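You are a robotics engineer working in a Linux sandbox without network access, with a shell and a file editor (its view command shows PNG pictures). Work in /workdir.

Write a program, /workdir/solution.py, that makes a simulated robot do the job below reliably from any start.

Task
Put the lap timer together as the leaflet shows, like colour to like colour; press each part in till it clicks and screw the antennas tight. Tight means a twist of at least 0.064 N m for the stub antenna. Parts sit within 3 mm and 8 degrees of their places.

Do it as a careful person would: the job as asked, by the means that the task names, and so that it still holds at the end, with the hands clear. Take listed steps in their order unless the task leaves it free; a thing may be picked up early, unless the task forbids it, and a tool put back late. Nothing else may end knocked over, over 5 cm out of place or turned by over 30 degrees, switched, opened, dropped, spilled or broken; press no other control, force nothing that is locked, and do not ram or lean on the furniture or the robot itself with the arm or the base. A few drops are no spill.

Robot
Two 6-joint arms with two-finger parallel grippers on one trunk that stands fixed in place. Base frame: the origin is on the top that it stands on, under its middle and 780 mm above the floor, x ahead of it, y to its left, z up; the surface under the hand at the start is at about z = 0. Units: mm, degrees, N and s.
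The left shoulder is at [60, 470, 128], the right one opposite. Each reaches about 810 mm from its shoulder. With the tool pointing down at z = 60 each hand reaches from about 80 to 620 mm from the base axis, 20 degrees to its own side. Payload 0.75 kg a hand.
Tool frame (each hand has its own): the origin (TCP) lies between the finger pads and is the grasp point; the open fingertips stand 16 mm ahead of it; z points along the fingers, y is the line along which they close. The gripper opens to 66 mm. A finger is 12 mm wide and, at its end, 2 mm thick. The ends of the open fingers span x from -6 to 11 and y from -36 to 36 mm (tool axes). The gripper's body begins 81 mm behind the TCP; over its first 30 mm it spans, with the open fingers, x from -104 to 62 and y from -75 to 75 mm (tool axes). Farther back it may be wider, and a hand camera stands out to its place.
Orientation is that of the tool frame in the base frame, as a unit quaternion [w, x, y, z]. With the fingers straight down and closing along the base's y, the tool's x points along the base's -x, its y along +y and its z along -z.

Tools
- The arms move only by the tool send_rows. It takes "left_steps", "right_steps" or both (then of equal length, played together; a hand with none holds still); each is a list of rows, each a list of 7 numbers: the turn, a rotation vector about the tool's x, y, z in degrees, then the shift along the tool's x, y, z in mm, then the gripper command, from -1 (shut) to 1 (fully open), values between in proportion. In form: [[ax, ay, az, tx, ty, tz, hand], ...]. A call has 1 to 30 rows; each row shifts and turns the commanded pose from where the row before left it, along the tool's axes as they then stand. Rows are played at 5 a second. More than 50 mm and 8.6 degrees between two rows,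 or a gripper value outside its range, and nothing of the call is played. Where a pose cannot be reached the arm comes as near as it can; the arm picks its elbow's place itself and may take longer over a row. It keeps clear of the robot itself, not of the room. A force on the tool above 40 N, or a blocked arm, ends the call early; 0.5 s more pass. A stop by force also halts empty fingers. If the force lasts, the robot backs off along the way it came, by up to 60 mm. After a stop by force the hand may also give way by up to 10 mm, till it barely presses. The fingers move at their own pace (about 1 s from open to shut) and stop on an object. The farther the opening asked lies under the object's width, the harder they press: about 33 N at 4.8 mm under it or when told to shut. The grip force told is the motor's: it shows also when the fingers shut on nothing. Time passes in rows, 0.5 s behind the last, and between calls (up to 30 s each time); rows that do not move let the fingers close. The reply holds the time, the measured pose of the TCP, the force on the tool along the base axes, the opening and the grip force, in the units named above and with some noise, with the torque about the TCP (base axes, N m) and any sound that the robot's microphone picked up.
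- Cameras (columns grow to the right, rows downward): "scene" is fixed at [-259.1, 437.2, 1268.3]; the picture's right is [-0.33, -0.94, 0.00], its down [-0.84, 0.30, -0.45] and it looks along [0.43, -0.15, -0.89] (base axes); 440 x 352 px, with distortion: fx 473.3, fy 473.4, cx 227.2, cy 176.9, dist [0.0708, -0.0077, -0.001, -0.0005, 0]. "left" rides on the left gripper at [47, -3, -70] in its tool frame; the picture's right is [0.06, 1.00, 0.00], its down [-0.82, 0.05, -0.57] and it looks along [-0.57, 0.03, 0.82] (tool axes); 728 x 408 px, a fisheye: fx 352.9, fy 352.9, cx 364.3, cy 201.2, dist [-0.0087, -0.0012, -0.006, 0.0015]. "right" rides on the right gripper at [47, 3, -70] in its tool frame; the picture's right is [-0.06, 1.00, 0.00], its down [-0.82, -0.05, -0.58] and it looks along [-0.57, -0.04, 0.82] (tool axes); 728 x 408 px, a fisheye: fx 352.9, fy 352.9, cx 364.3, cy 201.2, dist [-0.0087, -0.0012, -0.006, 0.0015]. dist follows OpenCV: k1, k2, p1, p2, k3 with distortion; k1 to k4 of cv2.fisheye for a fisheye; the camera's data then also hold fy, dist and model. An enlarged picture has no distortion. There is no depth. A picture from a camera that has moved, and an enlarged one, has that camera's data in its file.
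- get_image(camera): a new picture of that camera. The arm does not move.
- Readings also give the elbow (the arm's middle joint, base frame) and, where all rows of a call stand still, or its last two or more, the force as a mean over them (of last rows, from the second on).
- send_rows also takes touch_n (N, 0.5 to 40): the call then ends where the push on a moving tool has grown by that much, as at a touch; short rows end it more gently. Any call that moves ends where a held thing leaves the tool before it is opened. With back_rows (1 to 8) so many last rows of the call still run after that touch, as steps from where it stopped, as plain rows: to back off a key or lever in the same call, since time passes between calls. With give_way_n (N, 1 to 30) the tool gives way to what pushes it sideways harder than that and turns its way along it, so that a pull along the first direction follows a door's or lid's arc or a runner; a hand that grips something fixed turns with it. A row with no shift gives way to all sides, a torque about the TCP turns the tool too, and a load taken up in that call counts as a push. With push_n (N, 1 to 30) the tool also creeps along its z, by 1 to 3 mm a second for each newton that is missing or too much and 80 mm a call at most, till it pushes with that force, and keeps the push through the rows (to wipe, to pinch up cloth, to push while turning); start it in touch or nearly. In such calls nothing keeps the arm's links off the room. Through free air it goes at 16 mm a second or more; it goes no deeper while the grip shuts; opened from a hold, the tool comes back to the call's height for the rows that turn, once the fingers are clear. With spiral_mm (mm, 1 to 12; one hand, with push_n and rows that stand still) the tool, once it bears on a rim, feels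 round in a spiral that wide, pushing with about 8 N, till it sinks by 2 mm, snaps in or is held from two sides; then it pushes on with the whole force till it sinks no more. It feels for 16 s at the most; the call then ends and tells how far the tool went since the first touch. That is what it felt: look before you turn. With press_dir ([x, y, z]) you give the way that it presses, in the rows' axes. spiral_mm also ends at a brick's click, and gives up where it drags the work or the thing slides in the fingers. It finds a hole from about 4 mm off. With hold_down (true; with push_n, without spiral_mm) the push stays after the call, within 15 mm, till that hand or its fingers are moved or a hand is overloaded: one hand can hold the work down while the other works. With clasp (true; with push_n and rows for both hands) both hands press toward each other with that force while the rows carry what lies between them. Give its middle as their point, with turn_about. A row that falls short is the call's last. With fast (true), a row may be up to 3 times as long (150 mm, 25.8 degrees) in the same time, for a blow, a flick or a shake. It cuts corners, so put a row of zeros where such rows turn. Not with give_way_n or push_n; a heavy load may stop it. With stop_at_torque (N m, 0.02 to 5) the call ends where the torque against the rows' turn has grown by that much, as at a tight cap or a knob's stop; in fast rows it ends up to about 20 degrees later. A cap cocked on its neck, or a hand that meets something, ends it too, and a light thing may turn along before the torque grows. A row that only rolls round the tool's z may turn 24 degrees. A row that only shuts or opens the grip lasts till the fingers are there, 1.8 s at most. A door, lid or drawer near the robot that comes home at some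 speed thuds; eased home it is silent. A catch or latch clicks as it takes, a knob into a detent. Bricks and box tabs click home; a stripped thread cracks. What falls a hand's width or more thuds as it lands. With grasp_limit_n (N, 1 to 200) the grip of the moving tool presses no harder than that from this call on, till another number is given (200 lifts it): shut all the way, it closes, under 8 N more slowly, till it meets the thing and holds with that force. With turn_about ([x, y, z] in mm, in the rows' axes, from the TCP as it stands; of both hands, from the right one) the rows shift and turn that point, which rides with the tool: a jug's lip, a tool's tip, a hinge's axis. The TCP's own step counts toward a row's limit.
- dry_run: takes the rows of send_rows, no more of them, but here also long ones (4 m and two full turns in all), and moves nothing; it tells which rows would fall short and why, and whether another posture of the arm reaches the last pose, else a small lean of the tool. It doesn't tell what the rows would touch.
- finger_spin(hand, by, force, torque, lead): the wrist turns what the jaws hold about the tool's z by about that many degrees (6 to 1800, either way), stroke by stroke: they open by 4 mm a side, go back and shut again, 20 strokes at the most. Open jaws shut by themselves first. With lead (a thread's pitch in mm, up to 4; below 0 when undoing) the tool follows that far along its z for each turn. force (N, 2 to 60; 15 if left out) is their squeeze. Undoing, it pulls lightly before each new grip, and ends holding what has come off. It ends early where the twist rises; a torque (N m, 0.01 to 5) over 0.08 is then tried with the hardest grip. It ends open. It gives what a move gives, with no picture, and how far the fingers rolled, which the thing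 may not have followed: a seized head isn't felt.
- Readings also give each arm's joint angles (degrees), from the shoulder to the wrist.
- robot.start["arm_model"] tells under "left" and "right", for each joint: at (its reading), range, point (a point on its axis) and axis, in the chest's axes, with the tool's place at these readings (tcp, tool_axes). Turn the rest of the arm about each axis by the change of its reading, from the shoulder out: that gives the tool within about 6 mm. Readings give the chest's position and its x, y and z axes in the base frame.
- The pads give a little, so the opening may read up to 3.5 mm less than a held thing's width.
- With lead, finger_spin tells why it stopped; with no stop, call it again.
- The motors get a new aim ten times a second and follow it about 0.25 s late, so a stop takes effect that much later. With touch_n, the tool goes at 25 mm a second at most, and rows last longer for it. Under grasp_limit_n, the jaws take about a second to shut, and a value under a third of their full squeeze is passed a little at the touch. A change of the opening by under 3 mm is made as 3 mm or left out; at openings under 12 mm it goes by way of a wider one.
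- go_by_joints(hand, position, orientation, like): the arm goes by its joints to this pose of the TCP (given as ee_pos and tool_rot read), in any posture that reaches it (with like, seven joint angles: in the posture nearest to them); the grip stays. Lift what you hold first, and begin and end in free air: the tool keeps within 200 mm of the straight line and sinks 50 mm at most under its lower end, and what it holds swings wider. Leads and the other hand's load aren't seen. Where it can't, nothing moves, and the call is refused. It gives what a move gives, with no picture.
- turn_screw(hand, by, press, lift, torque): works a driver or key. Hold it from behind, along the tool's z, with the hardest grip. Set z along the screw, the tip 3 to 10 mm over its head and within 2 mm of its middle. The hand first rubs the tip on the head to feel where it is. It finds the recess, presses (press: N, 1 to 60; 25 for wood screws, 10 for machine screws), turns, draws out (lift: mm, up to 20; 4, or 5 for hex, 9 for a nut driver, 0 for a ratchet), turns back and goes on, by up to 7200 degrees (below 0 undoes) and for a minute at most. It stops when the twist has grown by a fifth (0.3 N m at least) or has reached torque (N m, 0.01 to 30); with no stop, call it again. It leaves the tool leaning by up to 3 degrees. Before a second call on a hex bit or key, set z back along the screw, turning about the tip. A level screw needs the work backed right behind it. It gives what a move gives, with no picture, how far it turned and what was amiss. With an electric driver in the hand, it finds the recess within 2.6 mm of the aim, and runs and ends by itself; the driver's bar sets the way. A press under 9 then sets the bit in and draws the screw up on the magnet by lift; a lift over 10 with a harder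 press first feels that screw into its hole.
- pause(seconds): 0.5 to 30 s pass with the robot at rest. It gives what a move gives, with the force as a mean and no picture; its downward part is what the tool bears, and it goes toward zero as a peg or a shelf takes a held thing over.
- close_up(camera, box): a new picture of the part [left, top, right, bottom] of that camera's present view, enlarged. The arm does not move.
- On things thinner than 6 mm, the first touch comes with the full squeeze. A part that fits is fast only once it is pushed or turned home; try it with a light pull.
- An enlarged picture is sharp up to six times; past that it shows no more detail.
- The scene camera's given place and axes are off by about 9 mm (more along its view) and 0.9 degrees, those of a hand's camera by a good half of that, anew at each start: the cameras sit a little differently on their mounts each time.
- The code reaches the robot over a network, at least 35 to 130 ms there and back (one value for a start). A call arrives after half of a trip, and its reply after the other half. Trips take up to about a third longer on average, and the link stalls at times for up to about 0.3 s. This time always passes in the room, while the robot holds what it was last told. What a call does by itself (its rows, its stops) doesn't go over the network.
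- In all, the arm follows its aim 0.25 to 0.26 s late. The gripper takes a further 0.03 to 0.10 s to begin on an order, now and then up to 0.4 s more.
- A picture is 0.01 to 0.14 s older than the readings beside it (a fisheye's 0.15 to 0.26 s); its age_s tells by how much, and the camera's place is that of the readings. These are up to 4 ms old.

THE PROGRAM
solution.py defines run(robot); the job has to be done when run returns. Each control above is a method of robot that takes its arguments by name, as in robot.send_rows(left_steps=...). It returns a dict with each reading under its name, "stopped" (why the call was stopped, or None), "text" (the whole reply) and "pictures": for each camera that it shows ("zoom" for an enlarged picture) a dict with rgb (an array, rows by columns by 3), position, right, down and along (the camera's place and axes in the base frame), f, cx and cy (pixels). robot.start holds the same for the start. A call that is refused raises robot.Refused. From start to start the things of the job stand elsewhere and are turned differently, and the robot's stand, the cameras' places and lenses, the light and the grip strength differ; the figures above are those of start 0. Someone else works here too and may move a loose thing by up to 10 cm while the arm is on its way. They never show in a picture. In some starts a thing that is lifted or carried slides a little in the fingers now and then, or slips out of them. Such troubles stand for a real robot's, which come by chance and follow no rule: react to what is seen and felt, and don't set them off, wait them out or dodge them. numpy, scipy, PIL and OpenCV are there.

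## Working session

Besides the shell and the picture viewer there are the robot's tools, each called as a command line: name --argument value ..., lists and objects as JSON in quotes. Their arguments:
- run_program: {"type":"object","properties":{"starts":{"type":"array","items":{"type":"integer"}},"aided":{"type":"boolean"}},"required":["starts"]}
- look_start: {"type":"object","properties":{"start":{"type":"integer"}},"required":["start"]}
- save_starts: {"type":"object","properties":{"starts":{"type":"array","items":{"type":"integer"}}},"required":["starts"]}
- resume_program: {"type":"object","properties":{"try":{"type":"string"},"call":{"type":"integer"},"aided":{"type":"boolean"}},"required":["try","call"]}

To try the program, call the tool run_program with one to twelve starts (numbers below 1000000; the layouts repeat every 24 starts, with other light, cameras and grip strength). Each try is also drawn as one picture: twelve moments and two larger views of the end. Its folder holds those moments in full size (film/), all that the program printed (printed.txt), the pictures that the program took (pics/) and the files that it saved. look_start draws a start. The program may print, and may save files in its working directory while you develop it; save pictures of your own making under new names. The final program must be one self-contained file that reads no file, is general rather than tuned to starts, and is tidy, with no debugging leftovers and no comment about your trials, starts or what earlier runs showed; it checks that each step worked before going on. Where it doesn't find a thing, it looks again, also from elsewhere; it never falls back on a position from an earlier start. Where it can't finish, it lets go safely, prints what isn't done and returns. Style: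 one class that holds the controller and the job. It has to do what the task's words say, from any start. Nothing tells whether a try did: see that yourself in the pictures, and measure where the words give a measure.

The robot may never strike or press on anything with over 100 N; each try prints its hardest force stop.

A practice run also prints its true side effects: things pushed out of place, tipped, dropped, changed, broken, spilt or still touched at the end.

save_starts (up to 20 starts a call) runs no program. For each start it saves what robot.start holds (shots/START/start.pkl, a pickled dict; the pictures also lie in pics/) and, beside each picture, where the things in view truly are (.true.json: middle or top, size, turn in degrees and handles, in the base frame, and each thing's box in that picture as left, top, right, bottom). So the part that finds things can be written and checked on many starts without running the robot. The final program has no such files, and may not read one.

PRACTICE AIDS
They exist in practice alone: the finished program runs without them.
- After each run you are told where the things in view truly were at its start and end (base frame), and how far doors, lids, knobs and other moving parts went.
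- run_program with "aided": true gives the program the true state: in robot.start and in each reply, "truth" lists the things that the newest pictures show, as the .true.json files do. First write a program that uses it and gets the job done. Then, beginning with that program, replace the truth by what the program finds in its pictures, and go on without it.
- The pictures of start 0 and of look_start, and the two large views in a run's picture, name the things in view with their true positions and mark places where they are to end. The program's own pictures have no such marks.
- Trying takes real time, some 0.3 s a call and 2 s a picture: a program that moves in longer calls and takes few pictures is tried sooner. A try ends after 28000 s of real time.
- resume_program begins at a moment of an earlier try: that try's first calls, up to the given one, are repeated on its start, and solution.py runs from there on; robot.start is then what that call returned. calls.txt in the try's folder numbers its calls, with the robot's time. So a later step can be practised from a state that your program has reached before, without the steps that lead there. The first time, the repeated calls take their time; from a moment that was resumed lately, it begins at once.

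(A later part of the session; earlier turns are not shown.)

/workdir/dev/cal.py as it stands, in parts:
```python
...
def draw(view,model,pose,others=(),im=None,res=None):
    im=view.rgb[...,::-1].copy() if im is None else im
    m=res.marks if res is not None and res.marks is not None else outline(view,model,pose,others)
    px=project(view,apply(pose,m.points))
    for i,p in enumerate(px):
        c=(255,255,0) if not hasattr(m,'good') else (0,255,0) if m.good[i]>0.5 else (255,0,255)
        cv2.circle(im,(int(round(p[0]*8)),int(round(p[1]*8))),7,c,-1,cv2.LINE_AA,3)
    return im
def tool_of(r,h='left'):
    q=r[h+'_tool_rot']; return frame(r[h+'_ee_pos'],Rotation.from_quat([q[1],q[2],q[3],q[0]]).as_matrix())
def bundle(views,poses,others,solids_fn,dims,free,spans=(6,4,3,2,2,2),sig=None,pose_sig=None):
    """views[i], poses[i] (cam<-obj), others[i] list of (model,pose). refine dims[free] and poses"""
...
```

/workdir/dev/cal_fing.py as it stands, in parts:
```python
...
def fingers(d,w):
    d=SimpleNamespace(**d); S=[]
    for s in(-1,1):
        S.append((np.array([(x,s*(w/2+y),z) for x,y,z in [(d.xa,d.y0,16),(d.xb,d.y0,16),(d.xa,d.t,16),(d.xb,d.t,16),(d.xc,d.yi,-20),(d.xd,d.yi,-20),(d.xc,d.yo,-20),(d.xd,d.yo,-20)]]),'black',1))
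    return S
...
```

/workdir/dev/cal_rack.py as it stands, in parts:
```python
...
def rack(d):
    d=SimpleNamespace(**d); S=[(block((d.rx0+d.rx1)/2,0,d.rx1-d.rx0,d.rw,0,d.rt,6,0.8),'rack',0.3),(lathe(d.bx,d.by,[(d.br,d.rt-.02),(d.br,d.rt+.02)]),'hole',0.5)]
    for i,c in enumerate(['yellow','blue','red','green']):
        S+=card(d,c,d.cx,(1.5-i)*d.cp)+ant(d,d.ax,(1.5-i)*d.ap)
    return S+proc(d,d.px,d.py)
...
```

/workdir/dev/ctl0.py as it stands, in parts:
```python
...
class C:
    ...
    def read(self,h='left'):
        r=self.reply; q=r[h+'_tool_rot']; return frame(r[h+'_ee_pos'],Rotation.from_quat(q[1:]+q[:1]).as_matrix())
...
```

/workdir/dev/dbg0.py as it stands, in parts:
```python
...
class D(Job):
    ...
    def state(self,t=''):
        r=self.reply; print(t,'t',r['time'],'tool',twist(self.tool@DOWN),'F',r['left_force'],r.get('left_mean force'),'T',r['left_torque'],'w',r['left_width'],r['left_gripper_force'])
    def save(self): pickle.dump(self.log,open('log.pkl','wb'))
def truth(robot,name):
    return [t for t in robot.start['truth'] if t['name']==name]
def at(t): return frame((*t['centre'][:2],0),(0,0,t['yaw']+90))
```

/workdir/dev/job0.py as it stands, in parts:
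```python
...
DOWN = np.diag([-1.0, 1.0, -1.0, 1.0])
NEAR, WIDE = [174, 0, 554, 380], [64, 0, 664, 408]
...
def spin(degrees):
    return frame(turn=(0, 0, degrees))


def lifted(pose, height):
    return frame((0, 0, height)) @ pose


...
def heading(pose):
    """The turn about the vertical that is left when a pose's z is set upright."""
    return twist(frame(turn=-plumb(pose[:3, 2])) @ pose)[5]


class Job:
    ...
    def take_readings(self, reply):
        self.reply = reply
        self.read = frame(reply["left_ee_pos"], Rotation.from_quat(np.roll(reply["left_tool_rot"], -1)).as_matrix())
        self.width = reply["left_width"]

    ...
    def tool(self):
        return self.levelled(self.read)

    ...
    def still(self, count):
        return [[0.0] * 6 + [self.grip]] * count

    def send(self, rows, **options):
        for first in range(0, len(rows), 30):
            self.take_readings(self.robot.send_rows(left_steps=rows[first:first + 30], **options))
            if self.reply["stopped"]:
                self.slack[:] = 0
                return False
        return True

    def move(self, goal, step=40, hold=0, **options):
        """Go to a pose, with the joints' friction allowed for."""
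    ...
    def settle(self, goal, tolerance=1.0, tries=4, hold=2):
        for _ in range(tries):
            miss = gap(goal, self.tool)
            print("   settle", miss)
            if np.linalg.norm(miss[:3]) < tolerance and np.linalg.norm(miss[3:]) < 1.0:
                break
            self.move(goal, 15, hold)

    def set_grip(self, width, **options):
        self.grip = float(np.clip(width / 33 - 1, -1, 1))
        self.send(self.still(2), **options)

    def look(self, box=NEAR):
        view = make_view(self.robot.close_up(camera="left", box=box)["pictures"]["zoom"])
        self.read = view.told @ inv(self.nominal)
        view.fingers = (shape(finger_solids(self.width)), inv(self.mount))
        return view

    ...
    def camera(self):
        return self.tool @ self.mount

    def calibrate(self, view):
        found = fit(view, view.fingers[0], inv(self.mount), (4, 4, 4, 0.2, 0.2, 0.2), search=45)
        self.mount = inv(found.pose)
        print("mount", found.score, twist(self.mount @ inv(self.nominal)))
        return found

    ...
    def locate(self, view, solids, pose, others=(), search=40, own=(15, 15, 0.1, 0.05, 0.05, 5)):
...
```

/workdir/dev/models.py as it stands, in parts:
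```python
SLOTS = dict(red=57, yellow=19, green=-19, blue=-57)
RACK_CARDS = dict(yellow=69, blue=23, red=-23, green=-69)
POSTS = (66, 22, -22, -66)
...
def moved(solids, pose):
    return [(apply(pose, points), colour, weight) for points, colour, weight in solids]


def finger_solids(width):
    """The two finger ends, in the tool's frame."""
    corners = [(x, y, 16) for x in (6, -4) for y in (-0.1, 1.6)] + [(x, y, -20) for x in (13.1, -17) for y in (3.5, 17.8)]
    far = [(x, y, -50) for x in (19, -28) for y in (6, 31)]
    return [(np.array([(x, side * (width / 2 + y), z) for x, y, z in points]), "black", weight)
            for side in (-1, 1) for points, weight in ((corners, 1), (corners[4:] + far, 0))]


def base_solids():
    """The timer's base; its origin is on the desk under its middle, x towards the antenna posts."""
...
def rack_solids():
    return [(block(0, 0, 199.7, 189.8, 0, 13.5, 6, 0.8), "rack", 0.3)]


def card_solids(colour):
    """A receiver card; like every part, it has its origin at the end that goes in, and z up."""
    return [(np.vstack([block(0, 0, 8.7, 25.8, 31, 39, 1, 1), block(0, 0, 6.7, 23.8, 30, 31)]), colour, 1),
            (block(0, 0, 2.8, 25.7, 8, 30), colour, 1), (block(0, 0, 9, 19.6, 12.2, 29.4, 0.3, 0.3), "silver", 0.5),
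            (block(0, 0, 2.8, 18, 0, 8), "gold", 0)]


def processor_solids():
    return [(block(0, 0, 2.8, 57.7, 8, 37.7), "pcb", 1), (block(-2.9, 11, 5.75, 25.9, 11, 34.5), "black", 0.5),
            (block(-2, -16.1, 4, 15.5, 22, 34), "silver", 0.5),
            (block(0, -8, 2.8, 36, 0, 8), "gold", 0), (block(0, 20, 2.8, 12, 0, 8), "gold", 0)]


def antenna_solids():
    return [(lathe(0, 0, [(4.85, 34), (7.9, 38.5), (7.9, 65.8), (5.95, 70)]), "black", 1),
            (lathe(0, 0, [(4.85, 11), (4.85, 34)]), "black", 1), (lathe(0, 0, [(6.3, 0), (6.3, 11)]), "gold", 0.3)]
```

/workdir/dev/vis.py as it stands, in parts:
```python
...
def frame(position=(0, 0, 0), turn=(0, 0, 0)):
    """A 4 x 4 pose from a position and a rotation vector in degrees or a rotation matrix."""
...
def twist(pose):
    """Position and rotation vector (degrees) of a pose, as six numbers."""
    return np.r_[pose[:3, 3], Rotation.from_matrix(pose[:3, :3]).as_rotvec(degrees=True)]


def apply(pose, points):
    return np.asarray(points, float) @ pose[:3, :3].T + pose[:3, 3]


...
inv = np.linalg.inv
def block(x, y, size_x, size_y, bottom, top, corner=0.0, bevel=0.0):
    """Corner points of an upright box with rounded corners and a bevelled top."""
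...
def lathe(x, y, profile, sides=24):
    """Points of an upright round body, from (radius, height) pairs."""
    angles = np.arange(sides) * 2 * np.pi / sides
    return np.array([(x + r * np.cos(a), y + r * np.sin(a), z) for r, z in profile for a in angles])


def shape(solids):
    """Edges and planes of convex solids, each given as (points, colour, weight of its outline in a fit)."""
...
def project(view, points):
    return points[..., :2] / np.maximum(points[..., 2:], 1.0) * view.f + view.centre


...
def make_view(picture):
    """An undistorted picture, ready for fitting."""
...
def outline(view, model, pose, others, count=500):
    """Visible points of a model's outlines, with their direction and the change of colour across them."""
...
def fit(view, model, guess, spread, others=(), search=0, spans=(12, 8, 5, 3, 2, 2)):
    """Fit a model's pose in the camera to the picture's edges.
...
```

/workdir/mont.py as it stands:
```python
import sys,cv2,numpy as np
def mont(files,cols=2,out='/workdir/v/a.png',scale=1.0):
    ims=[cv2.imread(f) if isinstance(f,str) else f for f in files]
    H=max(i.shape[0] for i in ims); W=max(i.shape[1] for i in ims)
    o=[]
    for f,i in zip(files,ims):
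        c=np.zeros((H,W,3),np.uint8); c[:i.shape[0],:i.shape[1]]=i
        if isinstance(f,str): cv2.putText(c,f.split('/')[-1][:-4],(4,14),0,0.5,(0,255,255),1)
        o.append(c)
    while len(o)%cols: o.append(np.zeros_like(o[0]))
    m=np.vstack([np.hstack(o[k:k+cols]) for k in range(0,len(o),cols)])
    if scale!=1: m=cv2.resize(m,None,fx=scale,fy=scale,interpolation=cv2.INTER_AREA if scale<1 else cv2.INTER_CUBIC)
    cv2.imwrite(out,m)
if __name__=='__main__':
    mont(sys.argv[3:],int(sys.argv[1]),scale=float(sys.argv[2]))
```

View /workdir/v/a.png

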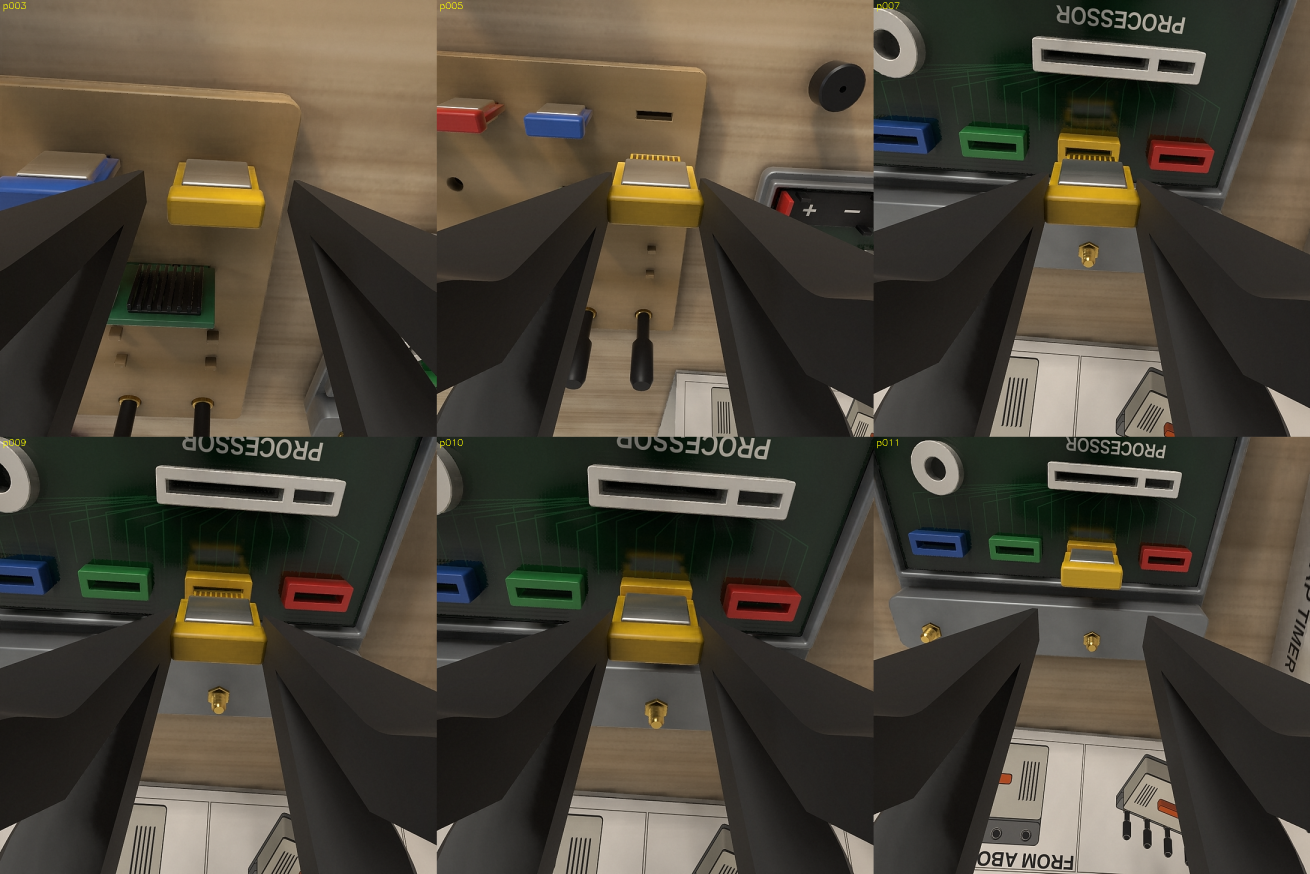

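```bash
cd /workdir/dev && cat > lib.py <<'E'
import sys,pickle
sys.path.insert(0,'/workdir')
from cal import draw,bundle
from mont import mont
exec(open('/workdir/dev/vis.py').read()+open('/workdir/dev/models.py').read()+open('/workdir/dev/job0.py').read())
np.set_printoptions(precision=2,suppress=True,linewidth=170)
def load(run):
    import glob
    out=[]
    for l in pickle.load(open(glob.glob('/workdir/runs/%03d_*/log.pkl'%run if isinstance(run,int) else run+'/log.pkl')[0],'rb')):
        v=make_view(dict(rgb=l['rgb'],right=l['told'][:3,0],down=l['told'][:3,1],along=l['told'][:3,2],position=l['told'][:3,3],f=l['f'],cx=l['centre'][0],cy=l['centre'][1]))
        v.__dict__.update({k:l[k] for k in l if k not in v.__dict__}); v.fingers=(shape(finger_solids(v.width)),inv(v.mount)); v.cam=v.tool@v.mount; out.append(v)
    return out
def zoomed(v,things,x,y,w,h,s):
    im=cv2.resize(v.rgb[y:y+h,x:x+w,::-1],None,fx=s,fy=s,interpolation=cv2.INTER_CUBIC)
    for k,(M,p) in enumerate(things):
        m=outline(v,M,p,[t for i,t in enumerate(things) if i!=k])
        for q in (project(v,apply(p,m.points))-(x,y)+0.5)*s-0.5: cv2.circle(im,(int(q[0]*8),int(q[1]*8)),7,(255,255,0),-1,cv2.LINE_AA,3)
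    return im
E
cat > t.py <<'E'
from lib import *
V=load(11); ims=[]
for i,c in((5,'yellow'),(16,'red'),(9,'yellow'),(20,'red')):
    v=V[i]; M=shape(card_solids(c)); f=fit(v,M,inv(v.mount)@inv(frame((0,0,43))@DOWN),(1.5,1,1.5,2,4,3),[v.fingers],search=20)
    ims.append(zoomed(v,[(M,f.pose),v.fingers],255,220,220,170,3))
mont(ims,2)
E
python3 t.py
```

```text
(no output)
```

View /workdir/v/a.png

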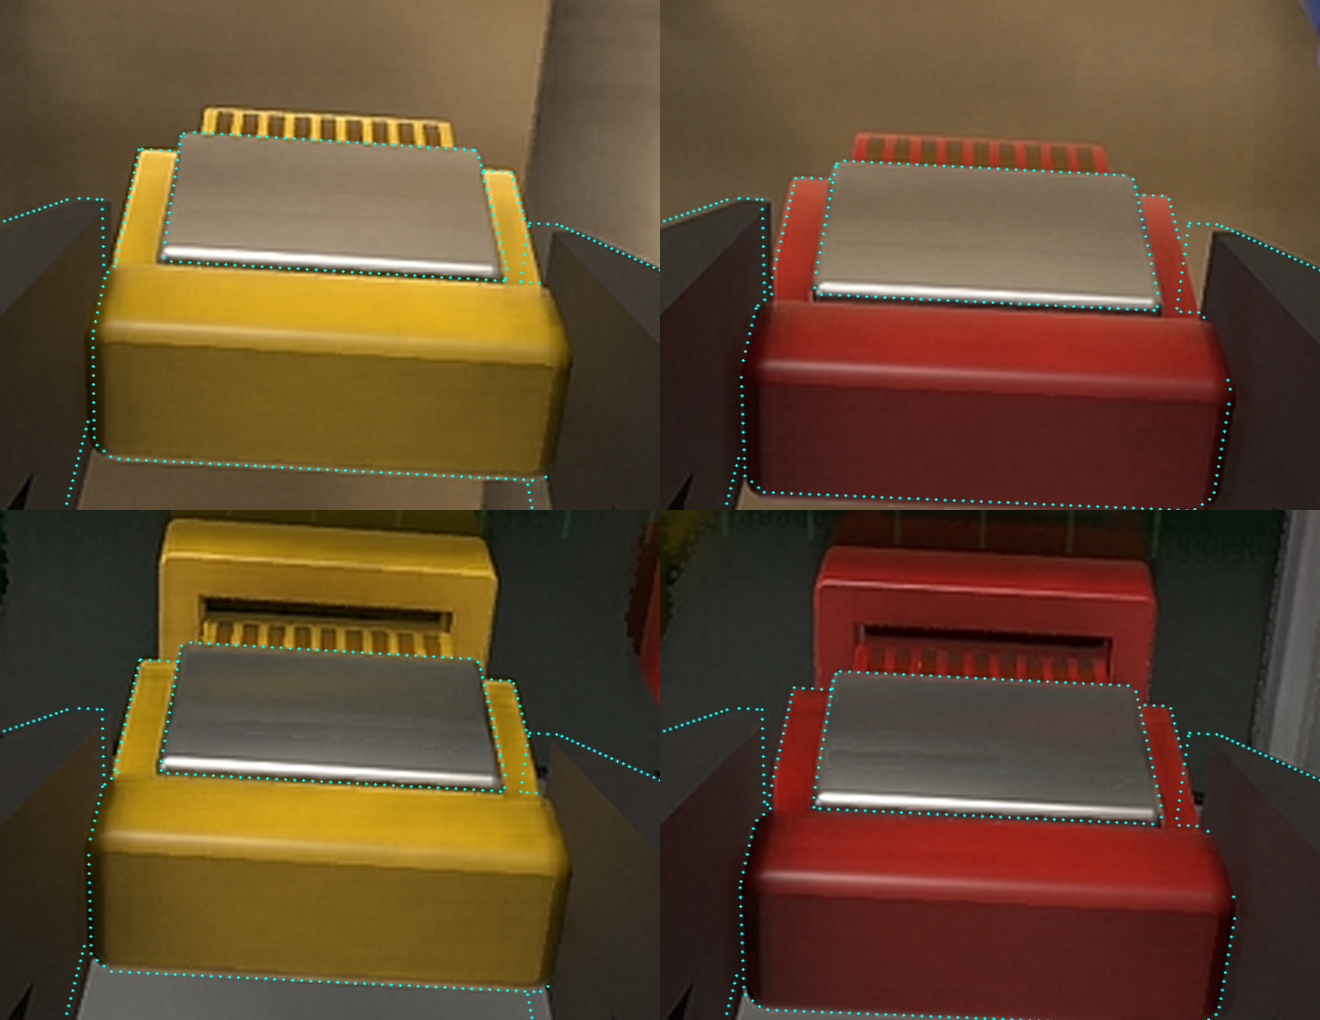

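```bash
cd /workdir/dev && cat > cal_misc.py <<'E'
from lib import *
from cal import tool_of
L={l[0]:l for l in pickle.load(open('/workdir/runs/007_start3/log.pkl','rb'))['log']}
def beeper(d): d=SimpleNamespace(**d); return [(lathe(0,0,[(d.r,d.zb),(d.r,21.5),(d.r-.5,22)]),'black',1),(lathe(0,0,[(4,0),(4,d.zb)]),'black',1)]
def cell(d):
    d=SimpleNamespace(**d); R=frame((0,0,9),(-90,0,0))
    return moved([(lathe(0,0,[(d.r,-32.5+d.red),(d.r,d.e-1),(d.r-1,d.e)]),'purple',1),(lathe(0,0,[(d.r-1,-32.5),(d.r,-31.5),(d.r,-32.5+d.red)]),'red',1)],R)
def hood(d):
    d=SimpleNamespace(**d)
    S=[(block(0,0,d.sx,d.sy,0,d.top,d.c,d.b),'cream',1),(block(0,0,d.hx,d.hy,d.top,64,d.hc,d.hb),'orange',1)]
    for s in(-1,1):
        for i in range(5): S.append((block(0,s*(d.v0+i*d.vp),d.vl,d.vw,d.top-.02,d.top+.02),'hole',1))
    return S
ims=[]
HD=dict(sx=114,sy=172,top=46,c=6,b=2,hx=14,hy=52,hc=3,hb=1.5,v0=42,vp=7,vl=56,vw=2)
V=[];P=[];O=[]
for n,S,pose in(('e0',beeper(dict(r=11,zb=9)),frame((173,225,0))),('c0',cell(dict(r=9,red=9,e=32.5)),frame((149,311,0),(0,0,14))),*[(h,hood(HD),frame((327,485,0),(0,0,-77))) for h in('h0','h1','h2')]):
    _,p,_,r=L[n]; v=make_view(p); F=(shape(finger_solids(66)),inv(v.told)@tool_of(r)); M=shape(S)
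    f=fit(v,M,inv(v.told)@pose,[10,10,5,2,2,5],[F],search=50); print(n,f.score,twist(inv(pose)@v.told@f.pose))
    if n[0]=='h': V.append(v);P.append(f.pose);O.append([F])
    else: ims.append(draw(v,M,f.pose,[F])[100:500,150:650])
D2,P=bundle(V,P,O,hood,HD,[k for k in HD if k not in('sy',)],spans=(25,20,15,12,10,8,6,4,3,2,2))
ims+=[cv2.resize(draw(v,shape(hood(D2)),p,o),(500,500)) for v,p,o in zip(V,P,O)]
mont(ims,3)
E
python3 cal_misc.py
```

```text
e0 1.0 [ 1.09  7.34  2.67 -0.01 -0.35 -0.63]
c0 0.8857142857142857 [ 2.4   2.44  4.71 -0.06 -0.12 -1.32]
h0 0.3975966506261971 [-2.61 -5.77  2.64 -4.79  2.6  -0.53]
h1 0.4592244079331094 [-3.09 -4.05 -4.72  4.96 -1.8  -0.34]
h2 0.39016669131239057 [ 0.93 -0.15  6.58  2.46  1.2  -2.93]
sx=113.96(0.15), top=46.64(0.26), c=4.20(0.34), b=1.81(0.23), hx=14.92(0.16), hy=63.39(0.31), hc=2.76(0.57), hb=1.85(0.42), v0=41.81(0.09), vp=5.97(0.02), vl=58.49(0.43), vw=1.93(0.03)
match [0.84 0.82 0.82]
```

View /workdir/v/a.png

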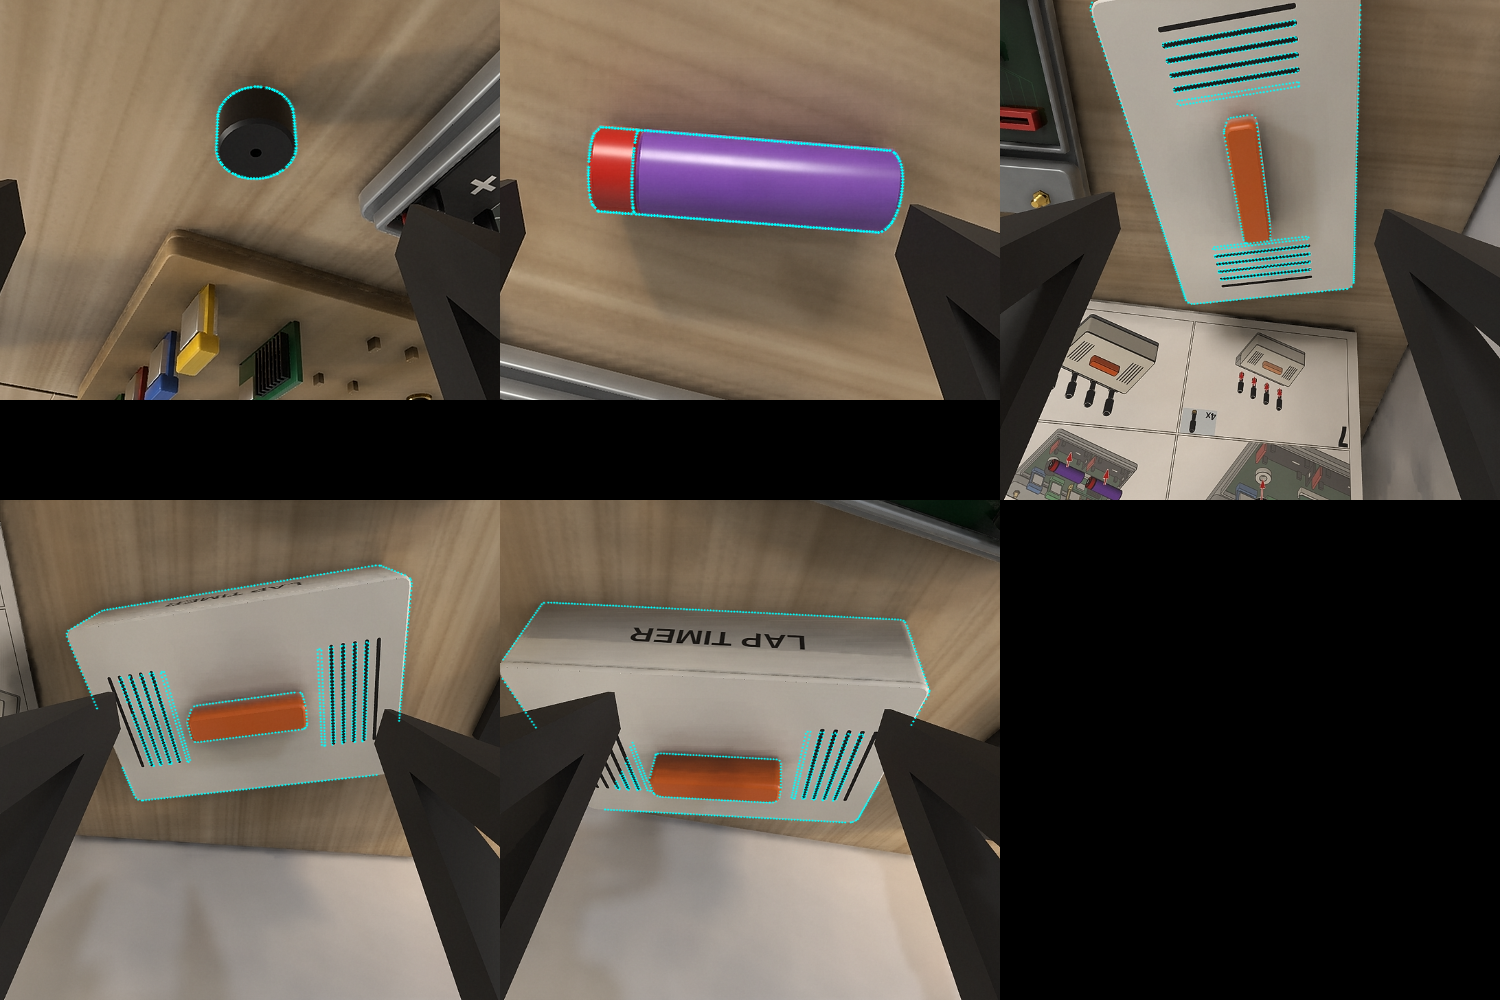

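```bash
cd /workdir/dev && python3 - <<'E'
s=open('models.py').read()
s=s.replace('''(block(0, 0, 2.8, 18, 0, 8), "gold", 0)]''','''(block(0, 0, 2.8, 18, 0, 9), colour, 0.5)]''').replace('25.7, 8, 30)','25.7, 9, 30)').replace('0, 13.5, 6, 0.8','0, 14, 6, 0.8')
s+='''

def beeper_solids():
    return [(lathe(0, 0, [(11, 9), (11, 21.5), (10.5, 22)]), "black", 1), (lathe(0, 0, [(4, 0), (4, 9)]), "black", 0.3)]


def cell_solids():
    """A cell lying along y, with its red end towards -y."""
    return moved([(lathe(0, 0, [(9, -23.5), (9, 31.5), (8, 32.5)]), "purple", 1),
                  (lathe(0, 0, [(8, -32.5), (9, -31.5), (9, -23.5)]), "red", 1)], frame((0, 0, 9), (-90, 0, 0)))


def hood_solids():
    solids = [(block(0, 0, 114, 172, 0, 46.5, 4.2, 1.8), "cream", 1), (block(0, 0, 15, 63.4, 46.5, 64, 2.8, 1.8), "orange", 1)]
    return solids + [(block(0, side * y, 58.5, 1.9, 46.48, 46.52), "hole", 1) for side in (-1, 1) for y in range(48, 73, 6)]
'''
open('models.py','w').write(s)
E
cat > e2.py <<'E'
def P(name,solids,height,yaw,size,opening,seat,entry,pose,racked=False,push=20):
    return SimpleNamespace(name=name,solids=solids,model=shape(solids),grip=frame((0,0,height),(0,0,yaw))@DOWN,size=size,opening=opening,seat=frame(seat),entry=entry,pose=pose,racked=racked,push=push,done=False)
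def run(robot):
    j=D(robot)
    try: go(j,robot)
    finally: j.save()
def go(j,robot):
    base=at(truth(robot,'timer base')[0]); rack=at(truth(robot,'timer parts rack')[0])
    j.move(base@frame((-60,0,110))@DOWN,hold=2)
    v=j.look(); j.calibrate(v); v.fingers=(v.fingers[0],inv(j.mount))
    base=j.locate(v,base_solids(),base,search=70).world
    parts=[P(c,card_solids(c),43,0,26,42,(18.4,y,11.35),9,frame((-79,RACK_CARDS[c],5)),True) for c,y in SLOTS.items()]
    parts.append(P('proc',processor_solids(),41,0,58,66,(-14.6,27,11.35),9,frame((-32,42,5)),True))
    parts.append(P('beeper',beeper_solids(),26,0,22,42,(-13.6,-51,10.25),9,frame((173,225,0))))
    parts.append(P('cell1',cell_solids(),20,90,18,42,(-51.5,39,14.55),14,frame((149,311,0),(0,0,14)),push=28))
    parts.append(P('cell2',cell_solids(),20,90,18,42,(-51.5,-39,14.55),14,frame((436,25,0),(0,0,136)),push=28))
    parts.append(P('hood',hood_solids(),66,90,16,42,(-18.5,0,10),8,frame((327,485,0),(0,0,-77)),push=28))
    parts+=[P('ant%d'%i,antenna_solids(),68,0,16,36,(62.45,y,28.45),7.5,frame((79.5,ry,4.5)),True) for i,(y,ry) in enumerate(zip(POSTS,(69,23,-23,-69)))]
    seated=[]
    for p in parts[:10]:
        print('=====',p.name,len(j.log))
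        j.grip=p.opening/33-1
        if p.racked:
            RS=rack_solids()+[s for q in parts if q.racked and not q.done for s in moved(q.solids,q.pose)]
            w=lambda: rack@p.pose
        else: w=lambda: p.pose
        g=lambda: w()@p.grip
        if p.name=='cell2': p.grip=frame((0,0,20),(0,0,-90))@DOWN
        a=g(); a[2,3]=135; j.move(a)
        for h in (50,20):
            j.move(lifted(g(),h),hold=2); v=j.look()
            if p.racked: rack=j.locate(v,RS,rack,search=60 if h==50 else 20).world
            else:
                f=fit(v,p.model,inv(j.camera)@p.pose,(10,10,2,.5,.5,8),[v.fingers],search=60 if h==50 else 20); s=j.camera@f.pose; print('part',f.score,twist(s)); p.pose=frame(s[:3,3],(0,0,heading(s)))
        j.move(lifted(g(),6),step=10); j.settle(g(),0.8)
        v=j.look()
        j.set_grip(0); j.send(j.still(3)); j.state('gripped')
        j.move(lifted(j.tool,25),step=8)
        a=j.tool; a[2,3]=150; j.move(a,hold=2); j.state('up')
        v=j.look(); held=inv(p.grip); sp=(1.5,1,1.5,2,4,3)
        f=fit(v,p.model,inv(j.mount)@held,sp,[v.fingers],search=20); held=j.mount@f.pose; print('held',f.score,twist(p.grip@held))
        j.look([264,60,464,260])
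        def both(search):
            nonlocal held,base
            v=j.look()
            f=fit(v,p.model,inv(j.mount)@held,sp,[v.fingers,(shape(base_solids()+seated),inv(j.camera)@base)]); held=j.mount@f.pose
            if p.name[:3] in('ant','bee'): held=held@spin(-heading(p.grip@held))
            if p.name[:3]=='cel': held=held@frame((0,0,9))@frame(turn=(0,-twist(p.grip@held)[4],0))@frame((0,0,-9))
            print('held %.2f'%f.score,twist(p.grip@held))
            base=j.locate(v,base_solids()+seated,base,[(p.model,f.pose)],search=search).world
            m=twist(inv(base@p.seat)@j.tool@held); print('   tip',m); return m
        a=base@p.seat@inv(held); a[2,3]=150; j.move(a)
        if p.name=='hood':
            j.move(frame((-45,0,0))@a,hold=2); both(30); j.move(a)
        for h in (30,12,5,2.5):
            j.move(lifted(base@p.seat@inv(held),h+p.entry),step=40 if h==30 else 10,hold=2)
            if p.name=='hood': j.look(WIDE); continue
            both(30 if h==30 else 0)
        j.state('before')
        j.send(j.still(10),push_n=p.push if p.name[:3]!='ant' else 6,spiral_mm=3); j.state('pushed')
        if p.name=='hood': j.look(WIDE)
        else: both(15)
        if p.name[:3]=='ant':
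            j.take_readings(robot.finger_spin(hand='left',by=1800,force=15,torque=0.08,lead=1)); print(j.reply['text']); j.look()
        else: j.set_grip(min(p.size+5,66))
        j.state('open'); j.move(lifted(j.tool,20),step=8); j.move(lifted(j.tool,50),hold=2); j.look()
        seated+=moved(p.solids,p.seat); p.done=True
E
cat vis.py models.py job0.py dbg0.py e2.py > ../solution.py
```

```text
(no output)
```

run_program --starts '[3]' --aided true

```text
start 3: the program ran to its end; ended at 391 s after 316 calls; force stops 0; side effects: none; picture: runs/012_start3/film.png
truly, at the start (base frame, mm): red receiver card middle [193.0, 42.0, 24.0], turned -90.0 degrees; yellow receiver card middle [193.0, 134.0, 24.0], turned -90.0 degrees; green receiver card middle [193.0, -4.0, 24.0], turned -90.0 degrees; blue receiver card middle [193.0, 88.0, 24.0], turned -90.0 degrees; processor card middle [238.0, 107.0, 24.0], turned -90.0 degrees; round beeper middle [173.0, 225.0, 11.0], turned -142.0 degrees; purple cell middle [436.0, 25.0, 9.0], turned 46.0 degrees; purple cell middle [149.0, 311.0, 9.0], turned -76.0 degrees; timer hood middle [327.0, 485.0, 32.0], turned -167.0 degrees; stub antenna middle [353.0, 134.0, 39.0], turned -90.0 degrees; stub antenna middle [353.0, 88.0, 39.0], turned -90.0 degrees; stub antenna middle [353.0, 42.0, 39.0], turned -90.0 degrees; stub antenna middle [353.0, -4.0, 39.0], turned -90.0 degrees; timer parts rack middle [272.0, 65.0, 10.0], turned -90.0 degrees; timer base middle [297.0, 290.0, 18.0], turned -90.0 degrees; flight battery middle [367.0, -250.0, 19.0], turned -90.0 degrees
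truly, at the end (base frame, mm): red receiver card middle [316.0, 347.0, 31.0], turned -90.0 degrees; yellow receiver card middle [315.0, 309.0, 32.0], turned -90.0 degrees; green receiver card middle [192.0, 0.0, 24.0], turned -90.0 degrees; blue receiver card middle [316.0, 233.0, 31.0], turned -90.0 degrees; processor card middle [280.0, 317.0, 31.0], turned -89.0 degrees; round beeper middle [283.0, 239.0, 23.0], turned -142.0 degrees; purple cell middle [245.0, 251.0, 23.0], turned -90.0 degrees; purple cell middle [245.0, 329.0, 23.0], turned -89.0 degrees; timer hood middle [280.0, 290.0, 43.0], turned -90.0 degrees; stub antenna middle [405.0, 351.0, 20.0], turned -98.0 degrees; stub antenna middle [352.0, 92.0, 39.0], turned -90.0 degrees; stub antenna middle [351.0, 46.0, 39.0], turned -90.0 degrees; stub antenna middle [351.0, 0.0, 39.0], turned -90.0 degrees; timer base middle [297.0, 290.0, 18.0], turned -90.0 degrees; timer leaflet middle [560.0, 374.0, 133.0], turned -94.0 degrees; timer parts rack middle [270.0, 69.0, 10.0], turned -90.0 degrees
12, 0.13, 0.03] w 14.4 33.1
up t 345.8 tool [356.8  139.8  149.79   0.27   0.01  -0.68] F [1.2, -2.0, -3.2] [0.84, -1.27, -3.2] T [-0.12, -0.16, -0.01] w 14.4 33.6
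held 0.7786472134481166 [-0.6  -0.23  1.9  -1.13  0.98  0.06]
held 0.73 [-0.59 -0.28  2.38 -1.23  0.64 -0.  ]
locate 0.66 185 [301.97 293.65  -1.08] lean [ 0.16 -2.81  0.  ] rise -2.81
   tip [-1.91 -3.17 38.72 -0.1  -1.43 -0.6 ]
held 0.78 [-0.62 -0.22  2.59 -1.16  0.53 -0.  ]
locate 0.80 190 [302.55 293.61  -1.14] lean [ 0.63 -3.88  0.  ] rise -2.04
   tip [ 0.93  0.1  20.91  0.   -1.21  0.24]
held 0.81 [-0.62 -0.19  2.69 -1.12  0.47 -0.  ]
locate 0.79 179 [302.58 293.4   -1.15] lean [ 0.79 -4.23  0.  ] rise -2.14
   tip [ 0.43  0.51 11.92  0.27 -0.44  0.16]
held 0.82 [-0.63 -0.16  2.69 -1.09  0.47 -0.  ]
locate 0.80 187 [302.66 293.07  -1.12] lean [ 0.78 -4.41  0.  ] rise -2.43
   tip [ 1.58 -0.4  10.63 -0.23 -0.4   0.01]
before t 353.8 tool [367.58 356.59 104.38   0.85  -0.88  -1.11] F [-4.6, 0.7, 0.3] [-4.57, 1.49, -0.1] T [0.11, 0.18, -0.01] w 14.4 32.8
   ! ['the left tool went since the first touch: [1.7, 0.0, -2.1]']
pushed t 372.7 tool [372.9  355.4   91.77   0.32  -1.56  -1.7 ] F [-3.6, 2.2, 6.8] [1.18, -0.3, 7.99] T [-0.06, -0.06, 0.03] w 14.4 33.3
held 0.80 [-2.35  1.04  4.17  0.1   2.87 -0.  ]
locate 0.80 264 [302.   293.44  -1.18] lean [ 0.7  -4.42  0.  ] rise -2.30
   tip [ 6.9  -1.45 -0.12  0.32  1.29 -0.54]
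   ! ['fingers rolled: 8.0', 'strokes: 1', 'stopped: the grip shut on nothing']
time: 387.8
left_ee_pos: [374.7, 354.1, 92.9]
left_tool_rot: [-0.022, 0.082, 0.996, 0.009]
left_force: [-0.9, 0.2, 0.1]
left_mean force: [-0.32, -0.1, 1.03]
left_torque: [0.01, -0.1, -0.03]
left_width: 0.0
left_gripper_force: 25.4
left_joint angles: [20.4, 3.0, 0.0, 113.0, -0.3, 66.6, 11.1]
left_elbow: [130.9, 444.1, 424.0]
right_ee_pos: [287.1, -31.1, 258.3]
right_tool_rot: [-0.004, -0.002, 1.0, -0.005]
right_force: [0.8, -1.0, 0.0]
right_mean force: [-0.07, -0.19, 0.08]
right_torque: [0.0, 0.02, 0.03]
right_width: 66.0
right_gripper_force: 0.1
right_joint angles: [62.6, 35.1, 0.0, 31.6, 0.3, 114.0, 62.4]
right_elbow: [161.9, -274.0, 338.9]
chest position: [0.0, 0.1, 128.1]
chest axes: [[1.0, 0.0, 0.0], [0.0, 1.0, 0.0], [0.0, 0.0, 1.0]]
hardest press of base, trunk or arm so far: 42 N
stops so far: 1
fingers rolled: 8.0
strokes: 1
stopped: the grip shut on nothing
open t 387.8 tool [374.82 354.16  90.75   0.4   -2.04  -9.37] F [-0.9, 0.2, 0.1] [-0.32, -0.1, 1.03] T [0.01, -0.1, -0.03] w 0.0 25.4
```

```bash
cd /workdir && grep -v '^left\|^right\|^chest\|settle\|^up\|^open\|^before' runs/012_start3/printed.txt | awk '/=====/{n++} n>=2 && n<=9' | cut -c1-200 | grep -v '^locate' | head -150
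```

```text
===== yellow 12
gripped t 51.6 tool [195.2  137.9   47.13   0.1   -0.13  -1.26] F [3.3, -7.9, -0.1] [2.96, -5.89, -0.11] T [0.11, 0.13, 0.06] w 24.8 32.8
held 0.7075708347307148 [ 1.2   0.37  0.63 -0.88  0.85 -0.24]
held 0.78 [ 0.54  0.79 -0.   -0.79  0.38 -0.79]
   tip [-0.13 -1.67 43.78 -1.04 -0.98 -0.57]
held 0.78 [ 0.79  0.85 -0.26 -0.56  0.19 -0.55]
   tip [ 0.1   0.41 21.27  0.48 -0.14  0.24]
held 0.80 [ 0.76  0.84 -0.48 -0.49  0.46 -0.48]
   tip [ 0.37  0.1  14.09  0.05  0.47  0.06]
held 0.82 [ 0.42  0.83 -0.72 -0.52  1.28 -0.53]
   tip [-0.7  -0.73 11.64 -0.07  0.92  0.04]
   ! ['the left tool went since the first touch: [3.2, 0.3, -5.3]', 'heard: snap', 'stopped in row 10 (left hand): it sank and bears again, or is held from two sides; the commanded pose is now the mea
pushed t 66.8 tool [318.7  310.6   55.85  -0.26  -1.88  -0.55] F [0.5, 0.8, 5.3] [-0.98, 1.14, 10.67] T [-0.01, -0.03, 0.01] w 24.8 33.3
held 0.65 [-0.38  0.68  0.58 -0.61  1.37 -1.08]
   tip [ 2.65 -0.6   2.48 -0.94 -0.62 -0.43]
===== green 23
   ! ["left hand out of reach, approached as far as the arm can: row 2 (row 2: the arm would meet the robot's body; short by 31.0 mm and 7.0 degrees)"]
   ! ["left hand out of reach, approached as far as the arm can: row 1 (row 1: the arm would meet the robot's body; short by 33.0 mm and 6.0 degrees)"]
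   ! ["left hand out of reach, approached as far as the arm can: row 1 (row 1: the arm would meet the robot's body; short by 9.0 mm and 1.0 degrees)"]
   ! ["left hand out of reach, approached as far as the arm can: row 1 (row 1: the arm would meet the robot's body; short by 14.0 mm and 2.0 degrees)"]
   ! ["left hand out of reach, approached as far as the arm can: row 1 (row 1: the arm would meet the robot's body; short by 14.0 mm and 2.0 degrees)"]
   ! ["left hand out of reach, approached as far as the arm can: row 1 (row 1: the arm would meet the robot's body; short by 14.0 mm and 2.0 degrees)"]
   ! ["left hand out of reach, approached as far as the arm can: row 1 (row 1: the arm would meet the robot's body; short by 14.0 mm and 2.0 degrees)"]
gripped t 83.0 tool [231.4   13.7  121.99   0.5   -1.94  10.  ] F [5.4, 20.2, 4.5] [6.15, 20.2, 4.35] T [-3.01, 0.49, 1.83] w 0.0 23.8
held 0.0 [ 0.  0.  0. -0. -0.  0.]
held 0.18 [ 0.73  0.08  0.34 -0.08  1.29  0.03]
   tip [-0.22 -2.34 42.16 -0.59  1.49 -0.24]
held 0.01 [ 0.69 -0.02  0.34 -0.05  1.27  0.04]
   tip [ 0.   -1.79 22.62 -0.4  -0.1  -0.01]
held 0.15 [ 1.14 -0.02  0.52 -0.11  1.3   0.41]
   tip [ 0.91  1.39 14.01  0.15 -0.    0.23]
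held 0.07 [ 1.47  0.07  0.64 -0.21  1.87  0.45]
   tip [-0.58 -1.47 11.72 -0.21  0.7   0.19]
   ! ['the left tool went since the first touch: [0.1, 0.1, 0.1]']
pushed t 113.6 tool [314.2  272.5   33.67  -0.22  -2.13  -1.02] F [8.5, -0.8, 9.8] [-1.33, 0.82, 9.65] T [0.14, 0.13, 0.06] w 0.0 23.4
held 0.00 [ 1.47  0.07  0.64 -0.21  1.87  0.45]
   tip [ -0.12  -1.71 -19.87  -0.62  -0.38   0.78]
===== blue 34
gripped t 132.1 tool [197.9   92.8   47.87  -0.38   0.04  -1.38] F [-0.4, -2.0, 0.2] [0.71, -2.49, 0.13] T [0.04, 0.03, 0.01] w 24.8 33.1
held 0.5343956873359743 [-1.33  0.98  1.83 -0.19  0.49 -0.56]
held 0.62 [-1.18  0.93  0.4  -0.23 -0.33 -0.29]
   tip [ 1.62 -1.06 45.2  -1.12 -1.55  0.2 ]
held 0.70 [-1.53  0.79  0.46 -0.62  0.3   0.04]
   tip [-1.09  0.91 20.48 -0.41  0.84  0.47]
held 0.72 [-1.48  0.74  0.5  -0.75  0.21 -0.09]
   tip [-0.1  -1.24 14.96 -0.15 -0.17 -0.09]
held 0.71 [-1.61  0.81  0.28 -0.34  0.6   0.09]
   tip [ 0.92  0.66 11.11  0.21  0.19  0.44]
   ! ['the left tool went since the first touch: [1.1, 0.1, -5.8]', 'heard: snap', 'stopped in row 10 (left hand): it sank and bears again, or is held from two sides; the commanded pose is now the mea
pushed t 148.6 tool [320.1  234.9   54.41  -0.21  -1.06  -0.91] F [-0.4, 0.9, 5.3] [-0.87, 0.02, 10.97] T [-0.09, -0.01, -0.01] w 24.8 33.0
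held 0.72 [-3.34  1.16  0.96  0.36  2.98 -0.61]
   tip [ 0.02 -0.12  1.    0.13  1.68 -0.25]
===== proc 45
gripped t 162.2 tool [243.5  111.9   46.44   0.06  -0.11  -1.72] F [0.4, -0.5, 5.2] [0.49, -0.07, 6.01] T [-0.01, 0.12, 0.04] w 56.8 32.8
held 0.7259795924054625 [-0.82  0.89 -0.29 -0.34  1.27 -0.14]
held 0.66 [-0.63  0.84 -0.12 -0.42  0.88 -0.32]
   tip [ 3.06  0.22 43.96 -1.13 -0.83 -0.45]
held 0.58 [-0.35  0.87  0.16 -0.31  0.27 -0.19]
   tip [ 1.04 -0.52 21.11 -0.07 -0.91  0.07]
held 0.71 [-0.75  0.78 -0.2  -0.49  1.1  -0.12]
   tip [-0.14  0.29 13.67  0.04  0.89  0.06]
held 0.70 [-0.82  0.73 -0.19 -0.64  1.3  -0.19]
   tip [-0.3  -0.12 11.4  -0.12  0.38  0.23]
   ! ['the left tool went since the first touch: [-1.7, 1.2, -8.3]', 'heard: snap', 'stopped in row 10 (left hand): it sank and bears again, or is held from two sides; the commanded pose is now the me
pushed t 180.7 tool [283.9  318.5   53.12  -0.09  -2.32  -0.78] F [-1.5, 2.1, 2.0] [0.71, 0.9, 10.0] T [-0.13, -0.17, 0.01] w 56.8 32.8
held 0.77 [-1.98  0.78  0.05 -0.67  3.21 -0.49]
   tip [-0.59 -0.18  0.9  -0.73  0.69 -0.05]
===== beeper 56
part 0.9347277261446597 [176.73 228.38   0.58  -0.03   0.02   0.45]
part 0.9324572452190608 [176.41 228.53   0.43  -0.03   0.03  -1.46]
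gripped t 197.4 tool [176.3  226.5   26.69   0.14   0.02  -2.06] F [-1.7, 3.4, 0.4] [-1.96, 4.3, -0.2] T [-0.21, -0.03, 0.03] w 20.4 33.0
held 0.9601261643139026 [ 0.67  0.85 -0.23 -0.06  0.89 -0.25]
held 0.92 [0.55 0.87 0.39 0.   0.54 0.  ]
   tip [-0.74 -5.17 45.13 -0.8  -0.41 -0.16]
held 0.93 [ 0.71  0.93 -0.07  0.08  0.41  0.  ]
   tip [ 1.22  0.02 20.07  0.26 -0.29  0.74]
held 0.98 [ 0.7   0.95 -0.08  0.24  0.56  0.  ]
   tip [-0.94  0.3  13.5   0.48  0.27  0.19]
held 0.88 [ 0.67  0.98 -0.17  0.41  0.82  0.  ]
   tip [ 0.19 -0.81 12.16  0.29  0.11  0.22]
   ! ['the left tool went since the first touch: [0.0, 0.3, -1.7]', 'heard: snap', 'stopped in row 10 (left hand): it sank and bears again, or is held from two sides; the commanded pose is now the mea
pushed t 211.6 tool [285.   241.    36.61  -0.41  -1.08  -1.03] F [0.3, -0.2, 4.7] [-2.79, 2.47, 13.17] T [-0.04, -0.05, 0.02] w 20.4 33.3
held 1.00 [ 0.67  1.1  -0.13  0.32  1.01  0.  ]
   tip [ 0.57  0.02  0.48  0.06 -0.09  0.38]
===== cell1 67
   ! ['the left upper arm leant on something, up to 23 N']
   ! ['the left upper arm leant on something, up to 32 N']
part 0.928952519863646 [151.15 314.76  -0.14  -0.36  -0.05  13.12]
part 0.8587697041014305 [150.9  314.39   0.5   -0.59  -0.07  13.05]
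gripped t 226.8 tool [150.4  313.6   20.12  -0.08  -0.1  103.07] F [1.9, -2.7, 6.2] [2.06, -3.25, 5.77] T [0.17, 0.17, 0.04] w 16.8 32.7
   ! ['the left upper arm leant on something, up to 43 N', 'stopped in row 5 (left hand): the arm was blocked (upper arm on something outside); the commanded pose is now the measured one']
held 0.47342869750218075 [-0.44  2.    1.84 -0.33 -2.16 -0.47]
held 0.71 [-0.87  2.12  1.19 -0.29 -0.   -0.07]
   tip [ 8.2  -1.47 45.28 -0.18  2.79  0.28]
held 0.76 [-0.87  1.82  1.73 -0.66 -0.   -0.3 ]
   tip [-0.63 -0.05 28.8  -0.63 -0.86 -0.03]
held 0.79 [-0.9   1.77  1.41 -0.99 -0.   -0.26]
   tip [-0.38  1.05 16.79  0.07 -0.16 -0.04]
held 0.71 [-1.01  1.83  1.09 -1.07 -0.   -0.16]
   tip [ 1.7  -0.52 17.17 -0.08 -0.24  0.21]
   ! ['the left tool went since the first touch: [-5.0, 3.0, -18.5]', 'heard: snap', 'stopped in row 10 (left hand): it sank and bears again, or is held from two sides; the commanded pose is now the m
pushed t 250.9 tool [246.5  329.8   27.41  -1.12  -0.76  90.16] F [-1.2, 1.3, 1.1] [-3.31, 1.06, 11.5] T [-0.17, -0.14, 0.0] w 16.8 32.7
held 0.65 [-0.93  2.22  7.57 -1.24 -0.   -0.34]
   tip [ 0.45 -0.09  0.91 -1.46 -1.39  0.95]
===== cell2 78
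   ! ['left hand out of reach, approached as far as the arm can: row 10 (row 10: the arm is stretched; short by 20.0 mm and 2.0 degrees)']
part 0.7711260490370352 [435.34  28.44  -1.13  -0.01   0.01 135.33]
part 0.5596907867341339 [437.82  27.31   1.66   0.08   0.06 135.22]
gripped t 269.0 tool [438.6   29.6   18.69   0.5   -0.26  45.54] F [4.6, -4.8, -0.1] [3.74, -4.4, 0.09] T [0.07, 0.19, 0.04] w 16.8 33.0
   ! ['left hand out of reach, approached as far as the arm can: row 2 (row 2: the arm is stretched; short by 35.0 mm and 0.0 degrees)']
held 0.4726302941514301 [ 0.36  0.42  2.3   3.79  2.52 -0.47]
held 0.66 [ 0.94  1.62  3.2   2.64  0.   -0.11]
   tip [-4.44  4.15 48.88 -2.02 -2.56  0.29]
held 0.62 [ 0.88  1.65  3.58  2.41  0.   -0.22]
   tip [-0.5  -0.05 26.73 -0.19 -0.21 -0.44]
held 0.61 [ 0.91  1.62  3.77  2.06  0.   -0.16]
   tip [ 0.45 -0.65 19.41 -0.46  0.16  0.43]
held 0.59 [ 0.92  1.66  3.58  2.33  0.   -0.13]
   tip [-0.17  0.81 15.66  0.23  0.03  0.05]
   ! ['the left tool went since the first touch: [-0.1, -0.6, -9.7]', 'heard: snap', 'stopped in row 10 (left hand): it sank and bears again, or is held from two sides; the commanded pose is now the m
pushed t 288.8 tool [247.   250.    27.64  -1.31  -1.57 -91.29] F [0.8, -1.7, 3.6] [-1.69, 1.94, 11.52] T [-0.08, 0.04, 0.03] w 16.8 32.6
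held 0.50 [ 0.69  2.91  6.37  5.08  0.   -0.64]
   tip [-0.01  1.15 -0.38  3.63 -0.09 -0.7 ]
===== hood 89
part 0.816793893129771 [327.82 485.94   0.54  -0.48   0.28 -78.44]
part 0.803122594515084 [328.17 485.69   0.48  -0.61   0.33 -78.43]
gripped t 306.0 tool [329.   485.6   67.19   0.1   -0.21  11.59] F [0.2, -0.2, -0.2] [-0.25, -0.04, -0.33] T [0.01, -0.19, 0.01] w 15.2 33.0
held 0.7206954819967513 [-0.98 -0.94 -0.31 -0.99  0.37 -0.22]
held 0.71 [-0.98 -0.97 -0.29 -0.99  0.28 -0.32]
   tip [-38.38  -4.99  74.56   0.01  -0.66   0.1 ]
   ! ['the left tool went since the first touch: [-0.3, 0.7, -1.6]', 'heard: snap', 'stopped in row 10 (left hand): it sank and bears again, or is held from two sides; the commanded pose is now the me
pushed t 328.4 tool [281.4  293.6   77.6   -1.22  -0.84  89.11] F [-3.5, 1.1, -2.1] [-0.94, 1.52, 9.74] T [-0.16, -0.31, -0.08] w 15.2 32.9
```

```bash
cd /workdir && R=runs/012_start3; python3 mont.py 4 0.47 $R/p071.png $R/p076.png $R/p077.png $R/p088.png $R/p092.png $R/p094.png $R/p098.png $R/p099.png $R/p105.png $R/p107.png $R/p110.png $R/p111.png; ls $R | tail -12; ls $R/film; head -5 $R/calls.txt | cut -c1-300; grep -n -i "leant\|blocked" $R/calls.txt | cut -c1-300
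```

```text
p104.png
p105.png
p106.png
p107.png
p108.png
p109.png
p110.png
p111.png
p112.png
pics
printed.txt
solution.py
00_0s.png
01_17s.png
02_45s.png
03_63s.png
04_85s.png
05_121s.png
06_151s.png
07_181s.png
08_224s.png
09_265s.png
10_329s.png
11_391s.png
1 2.2 s send_rows
2 2.2 s close_up
3 4.5 s send_rows
4 5.9 s send_rows
5 6.0 s close_up
```

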